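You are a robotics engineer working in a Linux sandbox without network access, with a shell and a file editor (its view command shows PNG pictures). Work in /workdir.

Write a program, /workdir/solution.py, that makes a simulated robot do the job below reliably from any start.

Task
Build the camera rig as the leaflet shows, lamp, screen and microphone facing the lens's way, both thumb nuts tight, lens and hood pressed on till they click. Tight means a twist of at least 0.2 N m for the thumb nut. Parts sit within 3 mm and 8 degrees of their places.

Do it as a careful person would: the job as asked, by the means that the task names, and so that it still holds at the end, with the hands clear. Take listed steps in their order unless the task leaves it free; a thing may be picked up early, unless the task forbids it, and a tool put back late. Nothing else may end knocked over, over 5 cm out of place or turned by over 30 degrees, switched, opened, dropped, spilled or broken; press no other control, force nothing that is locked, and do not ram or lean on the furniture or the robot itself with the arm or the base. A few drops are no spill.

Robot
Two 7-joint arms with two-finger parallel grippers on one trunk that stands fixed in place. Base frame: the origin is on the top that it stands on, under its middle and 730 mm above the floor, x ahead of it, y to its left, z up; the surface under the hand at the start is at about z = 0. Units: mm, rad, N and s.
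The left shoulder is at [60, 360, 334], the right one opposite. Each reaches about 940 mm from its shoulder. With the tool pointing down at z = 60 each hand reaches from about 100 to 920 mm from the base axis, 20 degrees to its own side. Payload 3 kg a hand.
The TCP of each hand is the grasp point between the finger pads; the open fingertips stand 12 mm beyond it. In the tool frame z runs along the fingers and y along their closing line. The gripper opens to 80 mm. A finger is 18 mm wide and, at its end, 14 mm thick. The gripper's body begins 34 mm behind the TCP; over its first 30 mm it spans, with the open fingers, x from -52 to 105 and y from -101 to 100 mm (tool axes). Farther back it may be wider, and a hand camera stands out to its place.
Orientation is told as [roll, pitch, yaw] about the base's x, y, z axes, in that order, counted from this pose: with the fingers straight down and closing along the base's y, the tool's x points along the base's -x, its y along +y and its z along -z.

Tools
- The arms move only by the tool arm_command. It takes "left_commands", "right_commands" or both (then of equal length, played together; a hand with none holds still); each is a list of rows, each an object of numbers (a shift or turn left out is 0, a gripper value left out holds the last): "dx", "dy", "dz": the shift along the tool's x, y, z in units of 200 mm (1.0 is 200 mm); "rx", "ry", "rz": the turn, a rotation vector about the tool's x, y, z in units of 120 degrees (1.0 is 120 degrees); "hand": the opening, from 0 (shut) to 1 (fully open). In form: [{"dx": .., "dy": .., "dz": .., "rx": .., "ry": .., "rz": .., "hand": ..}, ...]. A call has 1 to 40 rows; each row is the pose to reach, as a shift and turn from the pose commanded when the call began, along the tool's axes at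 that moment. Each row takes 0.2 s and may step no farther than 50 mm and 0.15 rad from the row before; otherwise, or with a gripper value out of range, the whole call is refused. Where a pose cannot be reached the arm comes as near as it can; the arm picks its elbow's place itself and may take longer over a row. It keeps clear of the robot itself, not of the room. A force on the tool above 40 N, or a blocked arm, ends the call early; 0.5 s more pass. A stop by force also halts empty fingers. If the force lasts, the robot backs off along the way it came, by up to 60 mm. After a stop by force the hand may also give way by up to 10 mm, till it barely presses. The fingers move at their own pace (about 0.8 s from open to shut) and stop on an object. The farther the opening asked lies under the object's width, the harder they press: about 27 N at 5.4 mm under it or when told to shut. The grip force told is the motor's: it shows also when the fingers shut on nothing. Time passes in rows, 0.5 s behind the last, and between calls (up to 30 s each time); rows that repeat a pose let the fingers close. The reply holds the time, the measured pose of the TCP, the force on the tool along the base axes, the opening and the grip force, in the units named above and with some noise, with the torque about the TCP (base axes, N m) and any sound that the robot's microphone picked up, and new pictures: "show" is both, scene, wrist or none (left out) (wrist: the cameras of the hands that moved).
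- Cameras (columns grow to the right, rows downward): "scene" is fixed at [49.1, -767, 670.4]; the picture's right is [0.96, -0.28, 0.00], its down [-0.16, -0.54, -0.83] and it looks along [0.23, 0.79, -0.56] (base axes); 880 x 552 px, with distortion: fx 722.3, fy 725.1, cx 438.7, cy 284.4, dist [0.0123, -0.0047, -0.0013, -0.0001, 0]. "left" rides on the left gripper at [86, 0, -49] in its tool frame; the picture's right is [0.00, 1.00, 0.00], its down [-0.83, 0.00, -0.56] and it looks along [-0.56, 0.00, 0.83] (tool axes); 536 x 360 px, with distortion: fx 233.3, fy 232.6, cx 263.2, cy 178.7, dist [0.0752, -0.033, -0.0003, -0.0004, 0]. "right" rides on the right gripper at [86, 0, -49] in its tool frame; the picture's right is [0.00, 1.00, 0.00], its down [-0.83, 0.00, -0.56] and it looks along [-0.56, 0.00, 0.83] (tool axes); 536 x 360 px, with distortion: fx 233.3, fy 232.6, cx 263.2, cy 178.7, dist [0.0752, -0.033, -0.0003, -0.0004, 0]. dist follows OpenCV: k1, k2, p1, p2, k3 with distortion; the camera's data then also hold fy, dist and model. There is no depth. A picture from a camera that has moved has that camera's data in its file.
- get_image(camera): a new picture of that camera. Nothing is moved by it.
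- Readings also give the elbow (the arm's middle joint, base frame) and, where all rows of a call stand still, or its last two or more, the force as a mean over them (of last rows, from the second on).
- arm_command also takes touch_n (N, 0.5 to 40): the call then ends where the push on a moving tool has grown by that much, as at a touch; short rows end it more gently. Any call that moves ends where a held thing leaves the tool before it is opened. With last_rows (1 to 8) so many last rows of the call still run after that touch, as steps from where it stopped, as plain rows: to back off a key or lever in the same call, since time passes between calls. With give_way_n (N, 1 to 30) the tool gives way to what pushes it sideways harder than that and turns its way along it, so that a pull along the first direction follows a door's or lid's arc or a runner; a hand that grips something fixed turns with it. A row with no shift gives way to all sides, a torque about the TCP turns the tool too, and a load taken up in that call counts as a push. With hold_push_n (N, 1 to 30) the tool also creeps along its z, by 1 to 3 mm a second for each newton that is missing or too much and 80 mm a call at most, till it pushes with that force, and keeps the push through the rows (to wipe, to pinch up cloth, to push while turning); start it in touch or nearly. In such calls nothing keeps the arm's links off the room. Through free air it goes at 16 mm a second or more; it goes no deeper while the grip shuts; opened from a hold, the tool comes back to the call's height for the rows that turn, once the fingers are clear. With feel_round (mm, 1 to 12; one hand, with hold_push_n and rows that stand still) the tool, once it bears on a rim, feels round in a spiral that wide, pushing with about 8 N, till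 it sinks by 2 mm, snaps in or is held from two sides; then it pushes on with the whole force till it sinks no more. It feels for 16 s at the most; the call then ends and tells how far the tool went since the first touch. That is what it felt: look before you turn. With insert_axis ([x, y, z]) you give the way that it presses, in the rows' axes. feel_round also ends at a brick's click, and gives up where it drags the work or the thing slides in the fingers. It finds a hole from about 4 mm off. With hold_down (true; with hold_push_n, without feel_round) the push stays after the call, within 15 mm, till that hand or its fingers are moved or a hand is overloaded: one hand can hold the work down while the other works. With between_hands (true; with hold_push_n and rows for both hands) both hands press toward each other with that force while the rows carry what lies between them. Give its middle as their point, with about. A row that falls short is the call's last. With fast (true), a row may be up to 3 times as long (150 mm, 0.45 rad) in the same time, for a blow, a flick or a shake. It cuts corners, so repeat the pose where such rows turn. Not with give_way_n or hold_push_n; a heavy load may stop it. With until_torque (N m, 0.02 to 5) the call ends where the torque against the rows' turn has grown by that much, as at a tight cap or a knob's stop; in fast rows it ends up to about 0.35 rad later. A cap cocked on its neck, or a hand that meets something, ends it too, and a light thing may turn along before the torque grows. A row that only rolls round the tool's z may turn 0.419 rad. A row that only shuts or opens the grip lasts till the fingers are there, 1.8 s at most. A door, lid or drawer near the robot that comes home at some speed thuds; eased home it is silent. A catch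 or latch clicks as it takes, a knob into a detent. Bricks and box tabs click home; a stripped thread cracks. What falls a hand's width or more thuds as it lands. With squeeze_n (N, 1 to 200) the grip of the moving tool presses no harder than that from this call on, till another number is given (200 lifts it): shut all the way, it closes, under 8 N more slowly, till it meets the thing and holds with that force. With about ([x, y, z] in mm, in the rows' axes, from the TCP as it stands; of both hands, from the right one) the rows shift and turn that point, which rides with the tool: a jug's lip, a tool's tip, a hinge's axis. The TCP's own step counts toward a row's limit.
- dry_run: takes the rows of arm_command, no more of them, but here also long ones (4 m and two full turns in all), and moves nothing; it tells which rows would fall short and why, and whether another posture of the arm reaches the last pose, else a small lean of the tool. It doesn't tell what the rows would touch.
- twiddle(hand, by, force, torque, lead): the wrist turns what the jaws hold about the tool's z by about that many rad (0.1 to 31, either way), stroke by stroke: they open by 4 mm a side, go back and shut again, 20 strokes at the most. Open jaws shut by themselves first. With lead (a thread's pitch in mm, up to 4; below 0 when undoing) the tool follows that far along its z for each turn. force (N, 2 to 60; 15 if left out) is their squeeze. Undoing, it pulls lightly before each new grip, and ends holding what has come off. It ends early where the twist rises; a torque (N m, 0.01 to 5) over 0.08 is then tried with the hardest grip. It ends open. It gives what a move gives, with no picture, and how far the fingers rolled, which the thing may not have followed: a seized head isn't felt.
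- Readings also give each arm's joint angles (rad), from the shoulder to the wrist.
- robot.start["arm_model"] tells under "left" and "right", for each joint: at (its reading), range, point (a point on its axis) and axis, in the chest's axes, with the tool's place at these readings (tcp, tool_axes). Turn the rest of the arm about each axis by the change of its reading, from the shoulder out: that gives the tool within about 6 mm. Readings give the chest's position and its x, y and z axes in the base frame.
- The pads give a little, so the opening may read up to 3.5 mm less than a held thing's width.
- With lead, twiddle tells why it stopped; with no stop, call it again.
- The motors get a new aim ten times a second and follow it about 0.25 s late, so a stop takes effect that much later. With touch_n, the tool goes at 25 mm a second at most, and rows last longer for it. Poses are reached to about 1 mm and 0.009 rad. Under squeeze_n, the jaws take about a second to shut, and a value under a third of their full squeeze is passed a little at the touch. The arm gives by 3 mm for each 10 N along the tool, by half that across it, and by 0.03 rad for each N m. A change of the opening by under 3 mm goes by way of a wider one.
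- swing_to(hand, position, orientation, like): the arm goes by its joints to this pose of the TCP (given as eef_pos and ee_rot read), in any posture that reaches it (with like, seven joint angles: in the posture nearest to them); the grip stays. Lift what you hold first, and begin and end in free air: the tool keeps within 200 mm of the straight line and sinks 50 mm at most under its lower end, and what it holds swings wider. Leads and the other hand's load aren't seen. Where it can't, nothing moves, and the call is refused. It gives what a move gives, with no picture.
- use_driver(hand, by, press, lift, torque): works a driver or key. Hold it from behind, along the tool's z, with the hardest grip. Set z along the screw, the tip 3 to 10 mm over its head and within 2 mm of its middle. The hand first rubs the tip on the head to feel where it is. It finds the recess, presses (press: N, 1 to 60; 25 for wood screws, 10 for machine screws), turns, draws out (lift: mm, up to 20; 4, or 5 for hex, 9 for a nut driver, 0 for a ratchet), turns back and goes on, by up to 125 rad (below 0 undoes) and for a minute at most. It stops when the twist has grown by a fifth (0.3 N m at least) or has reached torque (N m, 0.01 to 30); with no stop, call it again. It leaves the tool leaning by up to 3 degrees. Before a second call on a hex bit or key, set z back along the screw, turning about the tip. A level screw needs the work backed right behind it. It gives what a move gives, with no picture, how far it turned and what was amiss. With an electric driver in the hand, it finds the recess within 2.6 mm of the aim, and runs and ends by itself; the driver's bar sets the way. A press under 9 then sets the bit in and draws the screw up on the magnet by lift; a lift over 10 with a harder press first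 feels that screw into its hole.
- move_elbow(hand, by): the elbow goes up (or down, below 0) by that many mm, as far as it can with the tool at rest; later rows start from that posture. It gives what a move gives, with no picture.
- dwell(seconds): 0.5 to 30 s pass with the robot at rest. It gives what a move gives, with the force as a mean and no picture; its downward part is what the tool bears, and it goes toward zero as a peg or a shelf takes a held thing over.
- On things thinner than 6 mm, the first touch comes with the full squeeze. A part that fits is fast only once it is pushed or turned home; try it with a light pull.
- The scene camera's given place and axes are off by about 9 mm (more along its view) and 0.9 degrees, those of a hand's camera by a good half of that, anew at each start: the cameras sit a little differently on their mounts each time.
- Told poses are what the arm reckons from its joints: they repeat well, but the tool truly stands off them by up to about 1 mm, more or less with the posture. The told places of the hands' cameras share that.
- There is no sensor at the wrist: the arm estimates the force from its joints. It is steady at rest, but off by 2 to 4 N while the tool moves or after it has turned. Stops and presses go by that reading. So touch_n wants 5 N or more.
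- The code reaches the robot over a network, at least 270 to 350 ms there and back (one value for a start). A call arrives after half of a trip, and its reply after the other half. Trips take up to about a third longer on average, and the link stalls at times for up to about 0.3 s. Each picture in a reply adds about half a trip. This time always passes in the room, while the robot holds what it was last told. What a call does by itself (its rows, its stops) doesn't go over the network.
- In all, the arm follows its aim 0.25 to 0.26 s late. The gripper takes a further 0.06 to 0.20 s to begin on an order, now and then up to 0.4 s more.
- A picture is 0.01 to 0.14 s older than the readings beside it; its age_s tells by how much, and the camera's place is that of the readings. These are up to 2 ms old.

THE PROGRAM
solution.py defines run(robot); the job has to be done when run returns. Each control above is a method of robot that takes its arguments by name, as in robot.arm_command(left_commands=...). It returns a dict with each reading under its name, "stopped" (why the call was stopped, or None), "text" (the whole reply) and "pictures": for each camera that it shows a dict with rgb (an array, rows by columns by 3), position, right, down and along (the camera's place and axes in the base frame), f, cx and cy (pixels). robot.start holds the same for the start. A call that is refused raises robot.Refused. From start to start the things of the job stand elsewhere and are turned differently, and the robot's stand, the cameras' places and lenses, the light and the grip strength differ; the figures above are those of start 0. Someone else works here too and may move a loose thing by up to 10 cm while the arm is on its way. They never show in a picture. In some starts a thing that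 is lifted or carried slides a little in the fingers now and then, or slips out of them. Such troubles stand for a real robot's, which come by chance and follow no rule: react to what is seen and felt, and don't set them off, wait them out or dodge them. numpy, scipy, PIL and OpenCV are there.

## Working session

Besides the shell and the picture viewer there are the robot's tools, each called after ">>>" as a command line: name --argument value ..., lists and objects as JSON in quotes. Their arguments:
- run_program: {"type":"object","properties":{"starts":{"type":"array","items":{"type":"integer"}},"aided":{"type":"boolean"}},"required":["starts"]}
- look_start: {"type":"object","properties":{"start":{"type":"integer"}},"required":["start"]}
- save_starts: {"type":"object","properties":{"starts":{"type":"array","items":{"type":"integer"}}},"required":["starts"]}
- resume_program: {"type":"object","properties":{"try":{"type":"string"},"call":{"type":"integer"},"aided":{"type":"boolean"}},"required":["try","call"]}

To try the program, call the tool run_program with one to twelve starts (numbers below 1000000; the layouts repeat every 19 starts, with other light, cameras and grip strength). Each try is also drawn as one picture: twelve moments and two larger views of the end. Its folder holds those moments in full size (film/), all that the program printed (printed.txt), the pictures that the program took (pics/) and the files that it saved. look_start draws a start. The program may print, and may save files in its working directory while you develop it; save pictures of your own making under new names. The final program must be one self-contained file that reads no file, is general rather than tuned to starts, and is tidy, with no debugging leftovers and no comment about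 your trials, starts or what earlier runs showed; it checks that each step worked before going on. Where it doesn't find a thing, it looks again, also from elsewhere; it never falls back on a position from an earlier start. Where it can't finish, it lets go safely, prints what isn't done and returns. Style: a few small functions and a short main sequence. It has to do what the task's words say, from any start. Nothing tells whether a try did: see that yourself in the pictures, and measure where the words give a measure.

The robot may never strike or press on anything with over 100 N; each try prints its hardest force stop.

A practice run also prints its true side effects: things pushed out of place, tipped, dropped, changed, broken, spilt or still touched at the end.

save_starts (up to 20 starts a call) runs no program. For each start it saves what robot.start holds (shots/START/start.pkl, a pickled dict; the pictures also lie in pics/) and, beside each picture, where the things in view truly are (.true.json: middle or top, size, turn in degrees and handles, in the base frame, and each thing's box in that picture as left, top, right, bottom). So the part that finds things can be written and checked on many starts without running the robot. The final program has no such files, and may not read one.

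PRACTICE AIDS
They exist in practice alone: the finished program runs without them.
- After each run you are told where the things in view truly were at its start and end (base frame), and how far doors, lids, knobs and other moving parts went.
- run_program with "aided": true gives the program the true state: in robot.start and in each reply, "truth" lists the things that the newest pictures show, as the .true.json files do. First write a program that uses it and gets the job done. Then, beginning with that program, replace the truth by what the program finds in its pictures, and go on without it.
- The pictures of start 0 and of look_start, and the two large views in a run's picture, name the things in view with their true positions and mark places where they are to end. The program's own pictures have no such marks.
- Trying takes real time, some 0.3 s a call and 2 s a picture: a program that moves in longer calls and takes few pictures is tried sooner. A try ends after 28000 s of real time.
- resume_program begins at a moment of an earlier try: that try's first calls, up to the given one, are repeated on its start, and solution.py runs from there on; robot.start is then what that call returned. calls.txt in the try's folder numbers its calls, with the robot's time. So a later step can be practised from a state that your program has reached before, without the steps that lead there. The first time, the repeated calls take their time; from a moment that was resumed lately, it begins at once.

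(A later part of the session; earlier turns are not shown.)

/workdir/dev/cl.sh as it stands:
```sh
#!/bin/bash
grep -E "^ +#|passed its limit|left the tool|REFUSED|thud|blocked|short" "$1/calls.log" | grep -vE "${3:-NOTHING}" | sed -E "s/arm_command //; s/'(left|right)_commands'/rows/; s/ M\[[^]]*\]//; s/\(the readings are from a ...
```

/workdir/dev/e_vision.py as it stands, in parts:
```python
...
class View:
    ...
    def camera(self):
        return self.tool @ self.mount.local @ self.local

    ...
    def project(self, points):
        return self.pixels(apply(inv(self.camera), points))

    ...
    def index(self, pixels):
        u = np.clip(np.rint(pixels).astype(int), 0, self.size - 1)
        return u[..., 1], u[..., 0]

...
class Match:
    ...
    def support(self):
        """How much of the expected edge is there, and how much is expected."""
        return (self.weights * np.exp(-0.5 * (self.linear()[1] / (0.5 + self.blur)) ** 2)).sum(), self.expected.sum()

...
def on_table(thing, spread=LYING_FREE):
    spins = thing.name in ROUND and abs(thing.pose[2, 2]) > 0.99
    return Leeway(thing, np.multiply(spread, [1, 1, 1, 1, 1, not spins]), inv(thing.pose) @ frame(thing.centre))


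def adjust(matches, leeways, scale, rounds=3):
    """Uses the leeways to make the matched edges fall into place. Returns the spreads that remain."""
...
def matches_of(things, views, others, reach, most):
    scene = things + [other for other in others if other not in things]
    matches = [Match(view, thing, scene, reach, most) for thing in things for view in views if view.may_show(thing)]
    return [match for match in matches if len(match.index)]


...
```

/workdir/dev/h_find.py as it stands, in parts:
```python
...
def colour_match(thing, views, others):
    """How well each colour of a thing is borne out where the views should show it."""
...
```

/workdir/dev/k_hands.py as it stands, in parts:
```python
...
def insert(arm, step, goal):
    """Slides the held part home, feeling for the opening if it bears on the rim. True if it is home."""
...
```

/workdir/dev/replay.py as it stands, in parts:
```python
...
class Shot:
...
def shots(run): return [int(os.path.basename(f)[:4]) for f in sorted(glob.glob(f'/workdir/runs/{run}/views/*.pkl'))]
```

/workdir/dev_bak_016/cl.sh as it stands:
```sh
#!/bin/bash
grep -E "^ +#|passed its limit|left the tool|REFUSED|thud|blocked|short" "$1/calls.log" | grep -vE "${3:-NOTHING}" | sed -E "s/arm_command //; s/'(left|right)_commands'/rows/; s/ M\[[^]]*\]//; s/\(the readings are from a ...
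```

```bash
cd /workdir/dev; cat g_survey.py h_find.py devlib.py; cat /tmp/why.py /tmp/ik.py; ls /tmp/*.pkl; ls /workdir/runs
```

```text
from e_vision import *
# ---------------------------------------------------------------- calibrating the hand cameras


def match_features(views):
    """Pairs of rays to the same spot: the two views' numbers and the two rays (cameras' frames)."""
    sift = cv2.SIFT_create(900, contrastThreshold=0.02, enable_precise_upscale=True)
    found = []
    for view in views:
        grey = np.clip(150 * view.image.mean(2), 0, 255).astype(np.uint8)
        spots, marks = sift.detectAndCompute(grey, cv2.erode(view.mask.astype(np.uint8), np.ones((11, 11))))
        found.append((view.rays(np.array([s.pt for s in spots]).reshape(-1, 2)), marks))
    rows = [np.r_[i, j, found[i][0][a.queryIdx], found[j][0][a.trainIdx]]
            for i, j in itertools.combinations(range(len(views)), 2)
            if np.linalg.norm(views[i].camera[:3, 3] - views[j].camera[:3, 3]) > 60 and min(len(found[i][0]), len(found[j][0])) > 2
            for a, b in cv2.BFMatcher().knnMatch(found[i][1], found[j][1], k=2) if a.distance < 0.72 * b.distance]
    rows = np.array(rows)
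    return rows[:, 0].astype(int), rows[:, 1].astype(int), rows[:, 2:5], rows[:, 5:]


def calibrate(arms, views):
    """Sets the camera mounts so that rays to the same spots meet. Returns those spots."""
    i, j, first, second = match_features(views)

    def rays(x):
        for arm, v in zip(arms, x.reshape(-1, 6)):
            arm.mount.local = CAMERA_MOUNT @ nudge(v)
        T = np.array([view.camera for view in views])
        return T[i, :3, 3], T[j, :3, 3], unit((T[i, :3, :3] @ first[..., None])[..., 0]), unit((T[j, :3, :3] @ second[..., None])[..., 0])

    def misses(x):
        p, q, a, b = rays(x)
        apart = (np.cross(a, b) * (p - q)).sum(1) / np.hypot(*np.linalg.norm(np.cross([a, b], p - q), axis=2))
        return np.r_[apart * views[0].focal[0], 0.2 * x / np.tile([5, 5, 5, 0.5, 0.5, 0.5], len(arms))]

    x = np.zeros(6 * len(arms))
    for scale in (3, 1, 0.4):
        x = least_squares(misses, x, loss='cauchy', f_scale=scale, x_scale=np.tile([5, 5, 5, 0.5, 0.5, 0.5], len(arms))).x
    good = np.abs(misses(x)[:len(i)]) < 0.7
    p, q, a, b = rays(x)
    normal = np.cross(a, b)
    depth = (np.cross(q - p, b) * normal).sum(1) / (normal ** 2).sum(1)
    return (p + depth[:, None] * a)[good & (depth > 50) & (np.linalg.norm(normal, axis=1) > 0.14)]


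LEAFLET = Shape(block((0, 1), 210, (0, 297), 'white', 0), step=6)


def find_leaflets(spots, views):
    """The leaflets, largest patch of print first: sheets that lean back by 30 degrees."""
    spots, found = spots[(spots[:, 2] > 20) & (spots[:, 2] < 260) & (spots[:, 0] > 300)], []
    while len(spots) > 25 and len(found) < 2:
        best = np.zeros(len(spots), bool)
        for yaw in span(-25, 25, 0.5):
            lean = turn(Z, yaw) @ turn(Y, 30)
            local = spots @ lean[:3, :3]
            depth = np.argmax(np.convolve(np.bincount(np.clip(local[:, 0], 0, 900).astype(int)), np.ones(5), 'same')) + 0.5
            flat = np.abs(local[:, 0] - depth) < 3
            side = np.sort(local[flat, 1])
            runs = np.split(side, np.flatnonzero(np.diff(side) > 70) + 1)
            run = max(runs, key=len)
            if len(run) > best.sum():
                left, right = run[-1] + 14, run[0] - 14
                middle = (left + right) / 2 if left - right > 380 else left - 210 if abs(left) < abs(right) else right + 210
                best, pose = flat & np.isin(local[:, 1], run), turn(Z, yaw) @ shift(depth / np.cos(np.radians(30)), middle) @ turn(Y, 30)
        if best.sum() < 25:
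            break
        found.append(Thing('leaflet', LEAFLET, pose))
        fit([on_table(found[-1], (1, 20, 0, 0, 0, 1))], views, found, (16, 8, 4, 2))
        spots = spots[np.abs(apply(inv(pose), spots)[:, 1]) > 240]
    return found
from f_parts import *
# ---------------------------------------------------------------- finding the parts

CELL = 4.0


def some(rows, count):
    return rows[RNG.permutation(len(rows))[:count]]


def upper_skin(shape, pose):
    return shape.skin[(shape.skin[:, 6] != UNSURE[1]) & (shape.skin[:, 3:6] @ pose[2, :3] > -0.3)]


def unexplained(view, things):
    """Which pixels of a view show none of the things."""
    mask = view.mask.astype(np.uint8)
    for thing in things:
        for solid in thing.shape.solids:
            c = apply(inv(view.camera) @ thing.pose, solid.hull)
            if c[:, 2].min() > 5:
                cv2.fillConvexPoly(mask, cv2.convexHull(np.rint(view.pixels(c)).astype(np.int32)), 0)
    return mask > 0


class Cells:
    """The space over a stretch of the table, as columns of small cubes."""

    def __init__(self, low, high):
        self.ground = grid(*[np.arange(a, b, CELL) for a, b in zip(low[:2], high)], (0,))
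        self.heights = np.arange(low[2], high[2], CELL)
        self.size = np.array([len(np.arange(a, b, CELL)) for a, b in zip(low, high)])

    def seen_in(self, view):
        """Batches of the columns that a view shows, with the pixels of their cubes."""
        near = np.flatnonzero(view.mask[view.index(view.project(self.ground[:, None] + np.outer(self.heights[::8], Z)))].any(1))
        for columns in np.array_split(near, 1 + len(near) // 1500):
            yield columns, view.index(view.project(self.ground[columns, None] + np.outer(self.heights, Z)))


class Votes(Cells):
    """For each cube the share (0 to 255) of the views that show each colour there."""

    def __init__(self, views, known, low, high):
        super().__init__((*low, 0), (*high, 95))
        self.count = np.zeros((len(self.ground), len(self.heights)), np.uint8)
        total = np.zeros((*self.count.shape, len(COLOURS)), np.uint16)
        for view in views:
            mask, tone = unexplained(view, known), view.tones.astype(np.float32)
            looks = np.stack([((likeness(tone, tones(0.85 * colour)) if k else view.bare) * mask * 255).astype(np.uint8) for k, colour in enumerate(COLOURS)], -1)
            for columns, at in self.seen_in(view):
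                total[columns] += looks[at]
                self.count[columns] += mask[at]
        self.planes = np.empty(total.shape[::-1], np.uint8)
        for k, plane in enumerate(self.planes):
            plane[:] = (total[..., k] / (self.count + np.float32(0.5))).T

    def poses(self, shape, rest, yaws, others, most=900):
        """The poses that the votes favour: the shape's colours within it, the bare table round it."""
        low = lambda rows: rows[rows[:, 2] < self.heights[-1]]
        skin = upper_skin(shape, rest)
        skin = some(low(np.c_[apply(rest, skin[:, :3] - 1.5 * skin[:, 3:6]), skin[:, 6]]), 50)
        edges = apply(rest, shape.main_edges[shape.main_edges[:, 13] == 0, :3])
        edges = some(low(edges[edges[:, 2] > 3]), 40)
        ways, outline = shape.solids[0].ring(16, 6), apply(rest, shape.points)
        rim = outline[(outline @ ways.T).argmax(0)] + 9 * ways
        rim[:, 2] = outline[:, 2].mean()
        samples = np.vstack([skin, np.c_[np.vstack([edges, rim]), np.zeros(len(edges) + len(rim))]])
        weights = np.concatenate([np.full(len(rows), weight / len(rows), np.float32) for rows, weight in ((skin, 1), (edges, -1), (rim, 0.5))])
        middle = int(np.clip(apply(rest, shape.centre)[2] / CELL, 1, 4))
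        busy = ((self.planes[0, middle] < 150) & (self.count[:, middle] > 0)).reshape(self.size[:2])
        columns = np.flatnonzero(ndimage.binary_dilation(busy, iterations=3))
        for other in others:
            columns = columns[other.shape.depth(apply(inv(other.pose), self.ground[columns] + 8 * Z)) > 5]
        strides = np.array([self.size[1], 1, self.size[0] * self.size[1]])
        turns = np.array([turn(Z, yaw) for yaw in yaws])
        offsets = np.rint(apply(turns, samples[:, :3]) / CELL).astype(int) @ strides + samples[:, 3].astype(int) * self.size.prod()
        score = lambda rows: np.array([weights @ self.planes.take(row[:, None] + columns, mode='clip') for row in rows])
        columns = np.sort(columns[np.argsort(-score(offsets[::4]).max(0))[:1500]])
        scores = score(offsets)
        k, column = np.unravel_index(np.argsort(-np.ravel(scores))[:most], (len(yaws), len(columns)))
        return moved(np.array([turn(Z, yaw) @ rest for yaw in yaws])[k], self.ground[columns[column]])


def pose_scores(shape, poses, views, masks):
    """How well edges and colours bear out the shape at each pose."""
    edges, skin = some(shape.main_edges, 70), some(upper_skin(shape, poses[0]), 50)
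    expected = tones(shaded(skin[:, 6].astype(int), skin[:, 3:6] @ poses[0, :3, :3].T))
    sums = np.zeros((4, len(poses)))
    for view, mask in zip(views, masks):
        near = np.flatnonzero(view.mask[view.index(view.project(apply(poses, shape.centre[None])[:, 0]))])
        T, seen = inv(view.camera) @ poses[near], np.where(mask, 1, 0.25) * view.mask
        eye = inv(T)[:, None, :3, 3]
        points, tangent, shown, _ = facing_edges(edges, eye)
        pixels = view.pixels(apply(T, points))
        way, at = unit(view.pixels(apply(T, points + tangent)) - pixels), view.index(pixels)
        slant = view.slant[at]
        agree = slant[..., 0] * (way[..., 0] ** 2 - way[..., 1] ** 2) + 2 * slant[..., 1] * way[..., 0] * way[..., 1]
        sums[:2, near] += [(agree * shown * mask[at]).sum(1), (shown * seen[at]).sum(1)]
        at, shown = view.index(view.pixels(apply(T, skin[:, :3]))), (unit(eye - skin[:, :3]) * skin[:, 3:6]).sum(-1) > 0.15
        like = likeness(view.tones[at], expected) - 0.5 * view.bare[at] * (skin[:, 6] != UNSURE[0])
        sums[2:, near] += [(like * shown * mask[at]).sum(1), (shown * seen[at]).sum(1)]
    return sums[0] / (sums[1] + 10) + 0.6 * sums[2] / (sums[3] + 8)


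def colour_match(thing, views, others):
    """How well each colour of a thing is borne out where the views should show it."""
    skin = thing.shape.skin[thing.shape.skin[:, 6] != UNSURE[1]]
    skin = np.vstack([skin[skin[:, 6] == c][::1 + (skin[:, 6] == c).sum() // 120] for c in np.unique(skin[:, 6])])
    world, normals, colours = apply(thing.pose, skin[:, :3]), skin[:, 3:6] @ thing.pose[:3, :3].T, skin[:, 6].astype(int)
    total, count = np.zeros((2, len(COLOURS)))
    for view in views:
        eye, at = view.camera[:3, 3], view.index(view.project(world))
        t, first, _ = trace([thing, *others], eye, world - eye)
        shown = view.mask[at] & (t > 0.995) & (first == colours) & ((unit(eye - world) * normals).sum(1) > 0.2)
        total += np.bincount(colours, shown * likeness(view.tones[at], tones(shaded(colours, normals))), len(total))
        count += np.bincount(colours, shown, len(total))
    weight = np.minimum(count, 60) ** 0.5
    return (weight * total / (count + 1e-6)).sum() / (weight.sum() + 1e-6)


def showing(views, thing, most=7):
    """The nearest views that have the thing in them."""
    return sorted((v for v in views if v.mask[v.index(v.project(thing.centre))]), key=lambda v: np.linalg.norm(v.camera[:3, 3] - thing.centre))[:most]


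def settle(thing, views, others, reaches=(5, 3, 2), most=120, yaws=None):
    """Fits a roughly placed thing, also turned in ways that look alike, and returns how well it is then borne out."""
    views, others, tried = showing(views, thing), [other for other in others if other is not thing], []
    for thing.local in [thing.pose @ turn(Z, yaw) for yaw in yaws or LOOKALIKES.get(thing.name, (0,))]:
        support = fit([on_table(thing)], views, others, reaches, most)[0]
        tried.append((support + 0.6 * colour_match(thing, views, others), thing.local))
    belief, thing.local = max(tried, key=lambda t: t[0])
    return belief


def find(name, shape, rest, votes, views, others):
    """The likeliest place of a shape that lies as rest puts it: how well it is borne out, and the thing."""
    yaws = [0] if abs(rest[2, 2]) > 0.99 and name in ROUND else span(0, 360, np.clip(250 / shape.radius, 3, 12))[1:]
    poses = votes.poses(shape, rest, yaws, others)
    scores = pose_scores(shape, poses, views, [unexplained(view, others) for view in views])
    best, top = (0.0, None), scores.max()
    for _ in range(7):
        k = scores.argmax()
        if scores[k] < 0.7 * top or best[0] > 1:
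            break
        thing = Thing(name, shape, poses[k])
        best = max(best, (settle(thing, views, others), thing), key=lambda b: b[0])
        scores[np.linalg.norm(poses[:, :3, 3] - poses[k, :3, 3], axis=1) < 6] = -1
    return best


def find_clutter(views, known, low, high):
    """Points of whatever else stands on the table: cells that hardly any view shows as plain ground."""
    cells = Cells((*low, 6), (*high, 130))
    busy, plain = np.zeros((2, len(cells.ground), len(cells.heights)), np.uint8)
    for view in views:
        mask = unexplained(view, known)
        signs = ndimage.binary_erosion(mask, iterations=4) & ~view.plain, mask & view.plain
        for columns, at in cells.seen_in(view):
            busy[columns] += signs[0][at]
            plain[columns] += signs[1][at]
    solid = (busy >= 3 + 4 * plain).reshape(cells.size)
    labels, _ = ndimage.label(solid, np.ones((3, 3, 3)))
    solid &= np.isin(np.arange(labels.max() + 1), labels[..., :4])[labels] & (np.bincount(labels.ravel()) > 40)[labels]
    columns, levels = np.nonzero((solid & ~ndimage.binary_erosion(solid)).reshape(busy.shape))
    return cells.ground[columns] + np.outer(cells.heights[levels], Z)
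import sys; sys.path.insert(0,'/workdir/dev')
from e_vision import *
import b_shapes, pickle, time, glob, json
from PIL import Image
class FakeArm:
    def __init__(s,side,mount=CAMERA_MOUNT): s.side=side; s.mount=Mount(); s.mount.local=mount; s.opening=80
def mkview(arm,pic,pose,opening=80,hidden=np.zeros((0,4))):
    arm.pose=pose if isinstance(pose,np.ndarray) else frame(*pose); arm.opening=opening
    v=View(pic,arm,hidden); v.rgb=pic['rgb']; return v
def overlay(view,things,others=(),target=None,half=None,n=300,reach=2,gam=.6):
    c=view.project(things[0].centre if target is None else np.array(target,float))
    if half is None: half=things[0].shape.radius*1.05
    d=np.linalg.norm(view.camera[:3,3]-(things[0].centre if target is None else target)); h=half/d*233*1.1; s=n/2/h
    M=np.array([[-s,0,n/2+s*c[0]],[0,-s,n/2+s*c[1]]])
    im=cv2.warpAffine(np.clip(view.image*.45,0,1),M,(n,n),flags=cv2.INTER_CUBIC); im=(255*np.clip(im,0,1)**gam).astype(np.uint8)
    for t in things:
        m=Match(view,t,list({*others,*things}),reach,2000)
        for p,o,w in zip(m.pixels,m.offsets,m.weights/np.maximum(m.expected,1e-6)):
            q=M@np.r_[p,1]
            cv2.circle(im,(int(q[0]*8),int(q[1]*8)),6,(0,255,0) if w>.3 and abs(o)<.6 else (255,255,0) if w>.3 else (255,0,255),-1,8,3)
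    return im
def sheet(ims,cols,name='/workdir/v/a.png'):
    ims=list(ims)
    while len(ims)%cols: ims.append(ims[0]*0)
    Image.fromarray(np.vstack([np.hstack(ims[i:i+cols]) for i in range(0,len(ims),cols)])).save(name)
def paramfit(build,P,thing,views,others,reaches=(4,3,2,2,1.5),spread=LYING_FREE,prior=3.):
    """fit dict of numbers P of build(**P) and the pose"""
    keys=list(P); P0=dict(P)
    for reach in reaches:
        thing.shape=build(**P); ms=[m for m in (Match(v,thing,list({*others,thing}),reach,3000) for v in views) if len(m.index)]
        alt=[]
        for k in keys:
            for e in(1e-3,-1e-3):
                s=build(**{**P,k:P[k]+e})
                if len(s.edges)==len(thing.shape.edges): alt.append((s,e)); break
            else: alt.append((thing.shape,1))
        J=[];r=[];w=[]; piv=frame(thing.centre)
        for m in ms:
            world,miss,g=m.linear(); eye=apply(inv(thing.pose),m.view.camera[:3,3])
            cols=[(((facing_edges(s.edges,eye)[0][m.index]-m.points)/e).clip(-3,3)@thing.pose[:3,:3].T*g).sum(1) for s,e in alt]
            J.append(np.c_[twist_rows(world,g,piv),np.array(cols).T.reshape(len(g),-1)]); r.append(miss); w.append(m.weights)
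        J,r,w=np.vstack(J),np.concatenate(r),np.concatenate(w); sp=np.r_[spread+1e-6,np.full(len(keys),prior)]
        x=np.zeros(len(sp)); off=np.r_[np.zeros(6),[P[k]-P0[k] for k in keys]]
        for it in range(6):
            ww=w/(1+((r-J@x)/(.45*reach))**2)**2/.36
            C=np.linalg.inv(J.T@(J*ww[:,None])+np.diag(sp**-2.)); x=C@(J.T@(r*ww)-off/sp**2)
        thing.local=thing.local@inv(thing.pose)@piv@nudge(x[:6])@inv(piv)@thing.pose
        for k,d in zip(keys,x[6:]): P[k]=float(P[k]+d)
    thing.shape=build(**P); sd=np.sqrt(np.diag(C))[6:]
    return ' '.join(f'{k}={P[k]:.2f}'+(f'(±{s:.1f})' if s>.15 else '') for k,s in zip(keys,sd))
def orthoview(view,T,ur,vr,s=6,step=5,gam=.6):
    """picture of the plane T (its x right, y up)"""
    U,W=np.meshgrid(np.arange(ur[0],ur[1],1/s),np.arange(vr[1],vr[0],-1/s))
    uv=view.project(apply(T,np.stack([U,W,0*U],-1))).astype(np.float32)
    im=(255*np.clip(cv2.remap(view.image*.45,uv[...,0],uv[...,1],cv2.INTER_CUBIC),0,1)**gam).astype(np.uint8)
    ov=im.copy()
    for a in range(-400,800,step):
        x=int((a-ur[0])*s); y=int((vr[1]-a)*s)
        cv2.line(ov,(x,0),(x,9999),(0,255,255),1); cv2.line(ov,(0,y),(9999,y),(0,255,255),1)
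    im=cv2.addWeighted(im,.85,ov,.15,0)
    for a in range(-400,800,2*step):
        x=int((a-ur[0])*s); y=int((vr[1]-a)*s)
        cv2.putText(im,str(a),(x+1,10),0,.36,(255,255,0),1); cv2.putText(im,str(a),(1,y-2),0,.36,(255,255,0),1)
    return im
def facing(views,T,n=3,dmax=400):
    """views that look most squarely and closely at plane T"""
    def sc(v):
        d=v.camera[:3,3]-T[:3,3]; L=np.linalg.norm(d)
        return -abs(d@T[:3,2])**2/L**3*(v.mask[v.index(v.project(T[:3,3]))] and (d@v.camera[:3,2]<0))
    return sorted(views,key=sc)[:n]
def load_survey(s):
    D=pickle.load(open(sorted(glob.glob(f'/workdir/runs/00[89]_start{s}/survey.pkl'))[-1],'rb'))
    arms={k:FakeArm(k) for k in('left','right')}
    return list(arms.values()),[mkview(arms[d['side']],d['pic'],d['pose'],80,d['hidden']) for d in D]
def mosaic(views,z=0,xr=(-100,850),yr=(-900,800),s=.5):
    Xs,Ys=np.meshgrid(np.arange(xr[1],xr[0],-1/s),np.arange(yr[1],yr[0],-1/s),indexing='ij'); P=np.stack([Xs,Ys,0*Xs+z],-1)
    st=[]
    for v in views:
        u=v.project(P); c=v.sample(u); c[~v.mask[v.index(u)]]=np.nan; st.append(c)
    import warnings; warnings.simplefilter('ignore')
    im=(255*np.clip(np.nan_to_num(np.nanmedian(st,0))*.5,0,1)**.8).astype(np.uint8)
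    return im,(lambda p:(int((yr[1]-p[1])*s),int((xr[1]-p[0])*s)))
def load_cal(s):
    arms,V=load_survey(s); m,P=pickle.load(open('/workdir/dev/cal.pkl','rb'))[s]
    for a,k in zip(arms,m): a.mount.local=k
    return arms,V,P
TRUE_NAMES={'rig baseplate':'baseplate','video camera':'camera','camera battery':'battery','video lamp':'lamp','amber filter':'filter','camera lens':'lens'}
TRUE_OFF={'camera':shift(0,3.5),'lamp':shift(0,3.15),'microphone':shift(0,4),'monitor':turn(Z,180),'memory card':shift(z=5),'filter':shift(z=5)}
def truth_poses(things):
    out=[]
    for t in things:
        n=TRUE_NAMES.get(t['name'],t['name']); out.append((n,shift(*t['centre'][:2])@turn(Z,t['yaw'])@TRUE_OFF.get(n,np.eye(4))))
    return out
def truth_start(s): return truth_poses(json.load(open(f'/workdir/shots/{s}/pics/000_scene.true.json'))['things'])
import sys; sys.path.insert(0,'/workdir/dev')
from simplan import *
import j_plan
def why(b,part,poses,wider,length,without):
    ob=b.obstacles(b.arms[0],[part,*without],parked=True); sp=cover(SHAPES[part.name]); n=[0,0]; stops=[]
    for hold in holds(part):
        op=min(80,hold.width+wider); load=carried(sp,inv(hold.pose))
        for P in poses[clearance(ob,poses@hold.pose,op)>.2]:
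            n[0]+=1; pose=P@hold.pose
            e=way_out(ob,pose,-pose[:3,2],56,op) or way_out(ob,pose,Z,56,op); l=e and way_out(ob,pose,P[:3,2],length,op,load)
            if l: stops.append(Stop(hold,P,op,load,e,l))
    print('   fits',n[0],'ways',len(stops),end=' ')
    for arm in b.arms if stops else ():
        o=b.obstacles(arm,[part,*without],parked=True); G=np.array([s.pose for s in stops]); seeds=arm.chain.seeds(G)
        q,ok=arm.chain.solve(np.repeat(G,6,0),seeds.reshape(-1,7),18,.5); ok&=arm.chain.slack(q)>.1; q=q[ok]
        print('|',arm.side,'ik',ok.sum(),end=' ')
        if not len(q): continue
        T,links=arm.chain.link_balls(q); shape=HAND_BALLS[::6]; hand=apply(T,shape[:,:3]); coarse=np.concatenate([links,np.c_[hand,np.tile(shape[:,3:],(len(q),1,1))][:,::5]],1)
        g=[o.room(hand,shape[:,3]),o.room(links[:,3:,:3],links[0,3:,3])-12]
        for own,oth in ((coarse[:,3:],o.spheres[None]),(coarse[:,12:],arm.chain.trunk_balls()[None]),(coarse[:,12:],links[:,:4])):
            g.append((np.linalg.norm(own[:,:,None,:3]-oth[:,None,:,:3],axis=-1)-own[:,:,None,3]-oth[:,None,:,3]).min((1,2))-10)
        g=np.array(g).T; k=g.min(1).argmax(); print('best gaps(hand,links,other,trunk,self)',g[k].round(),'n ok',(g.min(1)>-8).sum(),'final',len(list(reachable(arm,o,stops))),end=' ')
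    print()
if __name__=='__main__':
  for arg in sys.argv[1:]:
    s,name=arg.split(':'); b=offline(int(s))
    for step in STEPS:
        parts=[p for p in b.named(step.name) if p.parent is None]
        if step.name.startswith(name):
            for part in parts:
                print(s,step.name,part.pose[:2,3].round(),round(heading(part.pose))); why(b,part,part.pose@symmetries(part.name),14,24,loose_parts(b))
            print('  place'); why(b,part,step.goal(b)@symmetries(part.name),7,step.depth+14,loose_parts(b))
        part=parts[0]; part.parent,part.local,part.shape=b.named(step.host)[0],step.seat,SHAPES[part.name]
import sys; sys.path.insert(0,'/workdir/dev')
from simplan import *
rng=np.random.default_rng(0)
for arg in sys.argv[1:]:
    s,name=arg.split(':'); b=offline(int(s)); part=[t for t in b.things if t.name.startswith(name)][0]; W=loose_parts(b)
    print(arg,part.pose[:2,3].round(),round(heading(part.pose)))
    ob=b.obstacles(b.arms[0],[part,*W],parked=True); G=[];H=[]
    for h in holds(part):
        P=part.pose@symmetries(part.name)@h.pose
        for T in P[clearance(ob,P,min(80,h.width+14))>.2]: G.append(T); H.append(h)
    G=np.array(G); print('  poses',len(G))
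    for arm in b.arms if len(G) else ():
        o=b.obstacles(arm,[part,*W],parked=True); n=40; lim=arm.chain.limits
        q0=rng.uniform(lim[:,0]*.8+lim[:,1]*.2,lim[:,0]*.2+lim[:,1]*.8,(len(G)*n,7))
        q,ok=arm.chain.solve(np.repeat(G,n,0),q0,40,.3); ok&=arm.chain.slack(q)>.06; idx=np.flatnonzero(ok)
        r=o.arm_room(arm.chain,q[idx],HAND_BALLS[::6]) if len(idx) else np.zeros(0); good=idx[r>-8]
        mine=np.isfinite(arm.postures(G,o,HAND_BALLS[::6],-8)[1]).sum()
        print('  ',arm.side,'ik',len(set(idx//n)),'clear',len(set(good//n)),'mine',mine,'best room',r.max() if len(r) else None)
        for k in good[np.argsort(-arm.chain.slack(q[good]))][:4]: print('      ',q[k],f'slack {arm.chain.slack(q[k]):.2f}',H[k//n].width,H[k//n].pose[:3,3].round(),G[k//n][:3,2])
/tmp/bench0.pkl
/tmp/bench1.pkl
/tmp/bench10.pkl
/tmp/bench11.pkl
/tmp/bench12.pkl
/tmp/bench13.pkl
/tmp/bench14.pkl
/tmp/bench15.pkl
/tmp/bench16.pkl
/tmp/bench17.pkl
/tmp/bench18.pkl
/tmp/bench2.pkl
/tmp/bench3.pkl
/tmp/bench4.pkl
/tmp/bench5.pkl
/tmp/bench6.pkl
/tmp/bench7.pkl
/tmp/bench8.pkl
/tmp/bench9.pkl
/tmp/found0.pkl
/tmp/found1.pkl
/tmp/found10.pkl
/tmp/found11.pkl
/tmp/found12.pkl
/tmp/found13.pkl
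/tmp/found14.pkl
/tmp/found15.pkl
/tmp/found16.pkl
/tmp/found17.pkl
/tmp/found18.pkl
/tmp/found2.pkl
/tmp/found3.pkl
/tmp/found4.pkl
/tmp/found5.pkl
/tmp/found6.pkl
/tmp/found7.pkl
/tmp/found8.pkl
/tmp/found9.pkl
002_start1
003_start0
004_start9
005_start9
006_start9
007_start15
007_start2
008_start0
008_start1
008_start2
008_start3
008_start4
008_start5
008_start6
008_start7
008_start8
008_start9
009_start10
009_start11
009_start12
009_start13
009_start14
009_start15
009_start16
009_start17
009_start18
010_start0
010_start1
011_start9
012_start10
012_start14
013_start10
014_start10
015_start10
016_start0
016_start1
016_start10
016_start14
016_start3
016_start9
017_start10
018_start10
```

```bash
cd /workdir/runs; for d in 016_* 017_*; do echo $d $(stat -c '%y' $d/ck_*explored.pkl 2>/dev/null | cut -c12-19) $(stat -c '%y' $d/calls.log | cut -c12-19) $(tail -3 $d/calls.log | grep -oE '^[0-9]+ t[0-9]+' | tail -1); done; free -m; nproc; df -h /workdir | tail -1; du -sh /workdir/runs
```

```text
016_start0 09:34:13 09:37:12 92 t230
016_start1 09:33:41 09:54:46 405 t925
016_start10 09:33:33 09:59:18 405 t1083
016_start14 09:33:37 09:52:18 365 t813
016_start3 09:34:13 09:53:02 362 t829
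016_start9 09:33:51 51 t106
017_start10 11:03:33 556 t1355
               total        used        free      shared  buff/cache   available
Mem:            3984         364        3568          13         277        3620
Swap:              0           0           0
2
/dev/vda        252G  3.4G   78G   5% /
1.8G	/workdir/runs
```

```bash
cd /workdir; bash dev/cl.sh runs/017_start10 170 | head -90
```

```text
===== pick lamp left w56 tilt 12 cost 0.6
close-up lamp [0.31, 0.22, 0.2] [-0.2 -4.55 5.41]
!!!!! the lamp is not where it was
look again lamp 1.17 [263 -186.43 0 ]
===== pick lamp left w56 tilt 24 cost 0.6
close-up lamp [0.92] [-1.08 1.61 0.64]
opening 55.80 56
grip [0.59, 0.49, 0.47] [-0.63 0.88 -2.28]
rig [0.69 0 0.8 0.55 0.65 0.76 0.74 0 0.64 0.78 0 0.02 0.86 0.88 0.35] base [0.6 1.1 0.3 0 0 0.2] mount [-0.7 0.2 0.6 0 0 0 ] [0.5 0 0.1 0 -0.2 -0.1]
rig [0.7 0 0.91 0.56 0.72 0.69 0.74 0 0.65 0.81 0 0.01 0.85 0.88 0.39] base [0.2 0.1 0.1 0 0 -0.1] mount [-0.8 0.2 0.4 -0.1 0 0 ] [0.5 0 -0.1 0 -0.2 0 ]
off [-0.4 -0.7 0.6 0 -0.1 0.1]
push 8 [0.3 1.1 8.4 0.4 -0.2 0.2] 
push 3 [0.4 1.1 3 0.4 -0.2 0.2] 
push -7 [-0.1 1.1 -0.4 0.4 0 0.1] TOUCH 
rig [0.78 0 0.82 0 0 0.78 0.78 0.85 0.77 0.77 0.64 0 0 0.87 0.89] base [-0.4 -0.2 0.1 0 0 0 ] mount [0 0 0.1 -0.1 0 0 ]
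seated lamp 0.72+0.69 0.50+0.61 0.45+0.57 [-0.1 0.2 -0.8 0.4 0 0.1]
rig [0.78 0 0.82 0 0 0.78 0.78 0.85 0.77 0.77 0.64 0 0 0.87 0.89] base [0 0 0.1 0 0 0 ] mount [0 0 0.1 -0.1 0 0 ]
===== pick microphone left w19 tilt -24 cost 1.5
close-up microphone [1.2] [-1.07 1.08 -0.02]
!!!!! the left hand cannot get to its place
===== pick microphone left w19 tilt -24 cost 3.5
close-up microphone [1.19] [-0.07 -1.58 0 ]
!!!!! the left hand cannot get to its place
===== pick microphone left w19 tilt -24 cost 5.1
close-up microphone [1.22] [-0.04 1.62 -0.12]
!!!!! the left hand cannot get to its place
##### set aside microphone 44
===== pick microphone left w19 tilt 48 cost 1.5
close-up microphone [1.16] [1.42 -1.4 0.07]
opening 18.40 19
posture off [0.13 0 -0.13 0 0 0 0 ]
grip [0.87, 0.68, 0.59] [-1.35 1.67 -0.83]
put down [-0.1 -0.1 -1.8 -0.3 0 0 ]
close-up microphone [1.12] [0.39 0.34 -0.02]
===== pick microphone right w19 tilt 12 cost 0.6
close-up microphone [1.11] [0.27 2.29 0.12]
opening 17.70 19
grip [0.95] [-3.09 0.67 2.81]
rig [0.76 0 0.84 0.77 0.71 0.69 0.83 0.61 0.55 0.78 0.5 0 0.04 0.89 0.89 0.69] base [0.2 -0.9 0.1 0 0 -0.1] mount [0.1 -0.1 0 0.1 0.1 0 ] [-0.2 0 0.2 0 0.1 0 ]
rig [0.83 0 0.84 0.8 0.75 0.64 0.69 0.54 0.53 0 0.33 0.11 0.27 0.86 0.89 0.71] base [0 0 0.2 0 0 0.1] mount [0.1 -0.1 0.1 0.1 0.1 0 ] [-0.1 0 0.2 0 0.2 0 ]
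off [0.1 0.3 -0.5 0 0.2 1.4]
push 8 [0 0.6 10.7 0 0.2 -0.1] 
push 3 [-0.3 1 10.8 -0.1 0.2 -0.1] TOUCH 
push -7 [-0.5 1.2 10.6 0.2 0.3 -0.1] TOUCH 
grip [0.96] [-2.44 1.09 4.45]
!!!!! the microphone has slid in the fingers
grip [1.0] [0.08 -0.13 -0.16]
rig [0.83 0 0.87 0.77 0.73 0.65 0.74 0.54 0.56 0.74 0.4 0 0.26 0.87 0.89 0.73] base [0.1 -0.1 0.3 0.1 0 -0.1] mount [0.1 -0.1 0.3 0.2 0.1 0 ] [0 0 0.2 0 0 0 ]
rig [0.83 0 0.84 0.79 0.74 0.63 0.68 0.49 0.53 0 0.37 0.14 0.3 0.85 0.89 0.73] base [0 -0.2 0.2 0 0 0 ] mount [0 -0.2 0.2 0.1 0.1 0 ] [-0.2 0 0.2 0 -0.2 0 ]
off [0.1 0.8 0 0.4 0.1 0.9]
push 8 [-0.2 0.8 10.5 0.2 0.2 0.1] TOUCH 
felt [0.7 2.9 -1.3 0.2 -0.2 0.2] row 2 : it sank and bears again, or is held from two sides
push -7 [0.4 3.1 -1.3 0.2 -0.2 0.2] TOUCH 
rig [0.76 0 0.86 0.73 0.64 0.68 0.82 0.64 0.57 0 0.56 0 0.01 0.9 0.66 0.89] base [0.2 0.7 0.1 0 0 -0.1] mount [0 -0.1 0.2 0 0 0 ]
seated microphone 0.82+0.50 0.61+0.47 0.51+0.48 [0.4 0.7 -0.4 -0.2 0 0.1]
rig [0.76 0 0.86 0.73 0.64 0.68 0.82 0.64 0.57 0 0.56 0 0.01 0.9 0.81 0.89] base [0 0.1 0.1 0 0 0 ] mount [0 -0.1 0.2 0 0 0 ]
===== pick filter right w3 tilt 24 cost 0.5
close-up filter [1.0] [1.61 -0.3 -0.4 ]
opening 2.00 3
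posture off [-0.15 0 0.15 0 -0.01 0 0 ]
grip [0.82, 0.75] [-0.14 0.44 -0.24]
rig [0.74 0 0.88 0 0 0.44 0.84 0.85 0.8 0 0.83 0 0 0.87 0.83 0.88 0.8 ] base [-1.3 -1 -0.2 0 0 0.1] mount [0.3 0 -0.2 0 0 0 ] [0.1 0 -0.1 0.2 -0.1 0 ]
rig [0.73 0 0.87 0 0 0 0.84 0.83 0.78 0 0.79 0 0 0.9 0.83 0.89 0.65] base [0.2 0.4 0 0 0 -0.1] mount [0.3 0.3 -0.1 0 0 0 ] [0.4 0 0.2 0 0.5 0 ]
off [-1.1 0 -0.3 0.2 0.7 0.3]
push 32 [-0.3 -0.4 31.6 0 0.2 0.3] 
push 3 [-0.6 -0.2 3.6 0 0.2 0.2] 
push -7 [-0.1 -0.4 3.5 0.1 0.2 0.3] TOUCH 
rig [0.75 0 0.79 0 0 0.59 0.88 0.81 0.81 0.22 0.82 0.73 0 0 0.91 0.78 0.9 ] base [0 0.2 0.1 0 0 0 ] mount [0 0 0.2 0.1 0 0 ]
seated filter 0.76+0.00 0.62+0.00 0.63+0.00 [0 0.5 0 -0.1 0 0 ]
rig [0.75 0 0.79 0 0 0.59 0.87 0.81 0.81 0.22 0.82 0.72 0 0 0.91 0.78 0.9 ] base [0 0 0.1 0 0 0 ] mount [0 0 0.3 0.1 0 0 ]
===== pick windscreen right w29.2 tilt -0 cost 0.5
posture off [0.25 0 -0.25 0 0.01 0 -0.01]
close-up windscreen [0.7, 0.6, 0.6] [-0.08 0.02 0 ]
opening 29.60 29.20
posture off [-0.15 0 0.15 0 0 -0.01 0 ]
grip [0.71, 0.61, 0.58] [-0.46 -0.11 -0.76]
rig [0.73 0.21 0.87 0 0.44 0 0.77 0 0.44 0.79 0.75 0 0.16 0 0.62 0.77 0 0.35] base [0.4 -0.9 0.1 0 0 0.1] mount [0.1 0 0.2 0 0.1 0 ] [0 0 -0.2 -0.1 0 0 ]
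rig [0.68 0.18 0.81 0 0.47 0 0.81 0 0.41 0.76 0.7 0.24 0.09 0 0.48 0.81 0 0.23] base [0 0.6 -0.6 0 0 -0.1] mount [0.2 -0.2 0.4 0 0 0 ] [1 0 -0.5 0.1 0.4 0 ]
off [-1.5 -0.5 0.4 -0.2 0.5 0.1]
push 26 [-0.4 0.5 26.7 0 -0.2 -0.1] 
push 3 [0.1 0 3 0 -0.2 -0.1] 
push -7 [-0.3 -0.4 -3 0.3 -0.4 -0.2] 
rig [0.73 0.38 0.84 0.85 0.54 0.73 0.8 0 0.35 0.77 0.44 0.11 0.12 0.35 0.49 0.83 0.4 0 ] base [0 -0.9 -0.2 0 0 0.1] mount [-0.2 -0.1 -0.1 0 0 0 ]
seated windscreen 0.41+0.48 0.23+0.37 0.23+0.29 [0.2 -0.3 0 -0.2 0 0 ]
rig [0.73 0.38 0.84 0.85 0.54 0.73 0.8 0 0.34 0.77 0.44 0.11 0.13 0.35 0.49 0.83 0.4 0 ] base [0 0 -0.2 0 0 0 ] mount [-0.2 -0.1 -0.1 0 0 0 ]
===== pick monitor right w20 tilt 12 cost 0.7
close-up monitor [1.2] [-1.91 0.55 0.12]
opening 19.70 20
grip [1.0] [-0.03 -0.21 0.07]
rig [0.69 0 0.7 0 0.66 0 0.84 0 0.32 0.74 0.83 0.22 0 0 0.67 0.8 0.76 0.86 0.72] base [-0.1 1.1 0 0 0 0.1] mount [0.3 -0.1 -0.2 0 0 0 ] [-0.2 0 0.1 0.1 0.1 0 ]
```

```bash
cd /workdir; cat dev/replay.py; cat /tmp/sh2.py; for s in 10 1 3 14; do echo "== $s"; bash dev/cl.sh runs/016_start$s 120 | grep -nE "look again|moved|not where|slid"; done
```

```text
from harness import *
from devlib import *
from m_main import *
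class Shot:
    def __init__(s,run,n):
        d=pickle.load(open(f'/workdir/runs/{run}/views/{n:04d}.pkl','rb')); s.d=d; s.n=n
        s.arms={k:FakeArm(k,d['mount']) for k in d['poses']}
        for k,a in s.arms.items(): a.pose=d['poses'][k]
        s.arm=s.arms[d['side']]; pic=dict(d['pic'],rgb=cv2.imdecode(d['png'],1))
        s.view=mkview(s.arm,pic,d['pose'],d['opening'],d['hidden']); s.things=[]
        for name,ns,local,parent in d['things']:
            shape=LEAFLET if name=='leaflet' else Shape(HOLDERS['filter']) if name=='holder' else IN_HOLDER[name] if name in IN_HOLDER and ns==2 else SHAPES[name]
            s.things.append(Thing(name,shape,local))
        for t,(_,_,_,p) in zip(s.things,d['things']): t.parent=None if p is None else s.arms[p] if isinstance(p,str) else s.things[p]
        s.held=next((t for t in s.things if t.parent is s.arm),None)
        s.rig=[t for t in s.things if t.lineage()[-1].name=='baseplate']; s.base=s.rig[0] if s.rig else None
    def named(s,n): return [t for t in s.things if t.name==n]
    def nominal(s):
        for t in s.rig[1:]:
            t.local=min((seat for n,seat in [(x.name,x.seat) for x in STEPS] if n==t.name),key=lambda T:np.linalg.norm(T[:3,3]-t.local[:3,3]))
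    def draw(s,things=None,z=1.6,crop=(70,30,466,330)):
        v=s.view; im=(255*np.clip(v.image*.5,0,1)**.6).astype(np.uint8); x0,y0,x1,y1=crop
        M=np.array([[-z,0,z*x1],[0,-z,z*y1]],float); im=cv2.warpAffine(im,M,(int(z*(x1-x0)),int(z*(y1-y0))),flags=cv2.INTER_CUBIC)
        for t in (s.rig+[s.held]*(s.held is not None) if things is None else things):
            m=Match(v,t,s.things,2,1500)
            for p,o,w in zip(m.pixels,m.offsets,m.weights/np.maximum(m.expected,1e-6)):
                q=M@np.r_[p,1]; cv2.circle(im,(int(q[0]*8),int(q[1]*8)),5,(0,255,0) if w>.3 and abs(o)<.6 else (255,255,0) if w>.3 else (255,0,255),-1,8,3)
        cv2.putText(im,str(s.n),(3,14),0,.5,(255,0,0),1); return im
def shots(run): return [int(os.path.basename(f)[:4]) for f in sorted(glob.glob(f'/workdir/runs/{run}/views/*.pkl'))]
import sys; sys.path.insert(0,'/workdir/dev')
from replay import *
# usage: sh2.py run:n:name ...   zoomed overlay on one thing
ims=[]
for a in sys.argv[1:]:
    r,n,name=a.split(':'); s=Shot(r if '_' in r else '016_start'+r,int(n))
    t=s.held if name=='held' else min((t for t in s.things if t.name.startswith(name)),key=lambda t:np.linalg.norm(t.centre-s.arm.pose[:3,3]))
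    im=overlay(s.view,[t],s.things,half=max(t.shape.radius*1.1,32),n=400); cv2.putText(im,a,(3,14),0,.5,(255,0,0),1); ims.append(im)
sheet(ims,3)
== 10
6:!!!!! the release plate has slid in the fingers
18:!!!!! the power bank is not where it was
19:look again power bank 1.15 [551.06 -392.27 0 ]
200:!!!!! the lamp is not where it was
201:look again lamp 1.16 [262.87 -185.99 0 ]
205:397 swing_to {hand: left, position: [291.33, -46.12, 387.87]} REFUSED it found no way there; nothing moved
206:!!!!! the left arm does not get through: it found no way there; nothing moved
207:398 swing_to {hand: left, position: [291.33, -46.12, 387.87]} REFUSED it found no way there; nothing moved
208:!!!!! the left arm does not get through: it found no way there; nothing moved
209:399 swing_to {hand: left, position: [291.33, -46.12, 387.87]} REFUSED it found no way there; nothing moved
210:!!!!! the left arm does not get through: it found no way there; nothing moved
211:400 swing_to {hand: left, position: [291.33, -46.12, 387.87]} REFUSED it found no way there; nothing moved
212:!!!!! the left arm does not get through: it found no way there; nothing moved
213:401 swing_to {hand: left, position: [291.33, -46.12, 387.87]} REFUSED it found no way there; nothing moved
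214:!!!!! the left arm does not get through: it found no way there; nothing moved
215:402 swing_to {hand: left, position: [291.33, -46.12, 387.87]} REFUSED it found no way there; nothing moved
216:!!!!! the left arm does not get through: it found no way there; nothing moved
217:403 swing_to {hand: left, position: [291.33, -46.12, 387.87]} REFUSED it found no way there; nothing moved
218:!!!!! the left arm does not get through: it found no way there; nothing moved
== 1
53:!!!!! the memory card has slid in the fingers
77:!!!!! the memory card has slid in the fingers
120:246 swing_to {hand: right, position: [396.36, -146.42, 363.83]} REFUSED it found no way there; nothing moved
121:!!!!! the right arm does not get through: it found no way there; nothing moved
161:!!!!! the thumb nut is not where it was
162:look again thumb nut 0.29 [553.3 139.74 0 ]
163:look again thumb nut 0.47 [244.74 -582.36 0 ]
164:look again thumb nut 0.48 [245.07 -582.74 0 ]
== 3
11:!!!!! the release plate is not where it was
12:look again release plate 0.92 [300.28 208.6 0 ]
130:!!!!! the thumb nut is not where it was
131:look again thumb nut 0.43 [549.63 55.65 0 ]
132:look again thumb nut 0.38 [256.6 -351.13 0 ]
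133:look again thumb nut 0.38 [249.85 -350.15 0 ]
== 14
112:!!!!! the thumb nut has slid in the fingers
127:!!!!! the thumb nut is not where it was
128:look again thumb nut 0.16 [424.13 -317.05 0 ]
129:look again thumb nut 0.41 [397.97 -459.04 0 ]
130:look again thumb nut 0.40 [251.34 -569.77 0 ]
```

```bash
mkdir -p /tmp/w; cat > /tmp/nb.py <<'E'
import sys; sys.path.insert(0,'/workdir/dev')
from replay import *
run=sys.argv[1]; rows=[]
for n in shots(run):
    s=Shot(run,n)
    if len(s.things)<15: continue
    v=s.view; out=[]
    for t in s.things:
        if t.parent is None and t.name in SHAPES and t.name!='baseplate' and v.mask[v.index(v.project(t.centre))]:
            d=np.linalg.norm(v.camera[:3,3]-t.centre)
            if d>420: continue
            keep=t.local
            lw=on_table(t,(2,2,0,0,0,1))
            for reach in (4,2):
                m=matches_of([t],[v],s.things,reach,120)
                adjust(m,[lw],0.4*reach)
            a,b=m[0].support() if m else (0,0)
            c=colour_match(t,[v],s.things); t.local=keep
            rows.append((n,t.name,d,a/(b+1e-6),b,c))
            if b>8 and a/b+0.6*c<0.6: out.append(f'{t.name}:d{d:.0f} s{a/b:.2f} n{b:.0f} c{c:.2f}')
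    if out: print(n,' | '.join(out),flush=True)
print(len(rows))
E
cd /workdir; (python /tmp/nb.py 016_start10 > /tmp/w/nb10.txt 2>&1 &  python /tmp/nb.py 016_start3 > /tmp/w/nb3.txt 2>&1; wait); cut -c1-220 /tmp/w/nb10.txt | head -70; echo; cut -c1-220 /tmp/w/nb3.txt | head -50; grep -E "pick (lamp|power)" -A3 runs/016_start10/calls.log | cut -c1-100 | head -20
```

```text
78 power bank:d135 s0.19 n120 c0.21
257 lamp:d99 s0.04 n40 c0.77
264 lamp:d359 s0.01 n65 c0.54
267 lamp:d349 s0.01 n62 c0.52
275 lamp:d365 s0.01 n59 c0.34
314 lamp:d297 s0.01 n66 c0.44
366 lamp:d249 s0.01 n71 c0.41
369 lamp:d237 s0.01 n73 c0.37
376 lamp:d268 s0.01 n75 c0.42
381 lamp:d144 s0.02 n78 c0.45
128

70 release plate:d158 s0.06 n113 c0.38
216
      # ===== pick power bank right w32 tilt 12 cost 0.6
73 t141 arm_command {'right_commands': 1} -> [ 330.1 -429.   480. ] F[ 0.7  1.2 -1.6] M[-0.14  0.08 
74 t143 swing_to {'hand': 'left', 'position': [291.28, -59.2, 191.05]} -> [291.5 -59.2 191. ] F[-0.8
75 t146 swing_to {'hand': 'left', 'position': [330.0, 430.0, 480.0]} -> [329.5 429.6 480.1] F[-3.6  
--
      # ===== pick power bank right w32 tilt 12 cost 0.3
87 t167 arm_command {'right_commands': 1} -> [ 532.7 -428.5  174. ] F[ 0.1 -1.7  3.5] M[ 0.55 -0.13 
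88 t169 swing_to {'hand': 'right', 'position': [551.11, -380.0, 87.71]} -> [ 550.9 -380.    87.9] F[
89 t170 arm_command {'right_commands': 1} -> [ 550.8 -380.1   87.9] F[ 0.4 -1.9  2.8] M[ 0.69 -0.21 
--
      # ===== pick lamp left w56 tilt 12 cost 0.6
377 t1031 arm_command {'left_commands': 1} -> [329.9 430.3 480.3] F[ 0.2 -0.9 -2.1] M[ 0.23  0.14 -0
378 t1034 swing_to {'hand': 'right', 'position': [330.0, -430.0, 480.0]} -> [ 329.7 -430.   479.5] F
379 t1037 swing_to {'hand': 'left', 'position': [209.52, -123.18, 97.71]} -> [ 209.4 -123.7   97.4] 
--
      # ===== pick lamp left w56 tilt 24 cost 0.6
389 t1055 arm_command {'left_commands': 1} -> [ 230.8 -158.3  184.5] F[-0.6 -0.5 -1.6] M[ 0.04  0.26
390 t1058 swing_to {'hand': 'left', 'position': [244.08, -171.06, 93.9]} -> [ 244.2 -170.7   94.3] F
391 t1059 arm_command {'left_commands': 1} -> [ 244.4 -170.6   94.2] F[ 0.8 -1.8  1.5] M[ 0.01 -0.04
```

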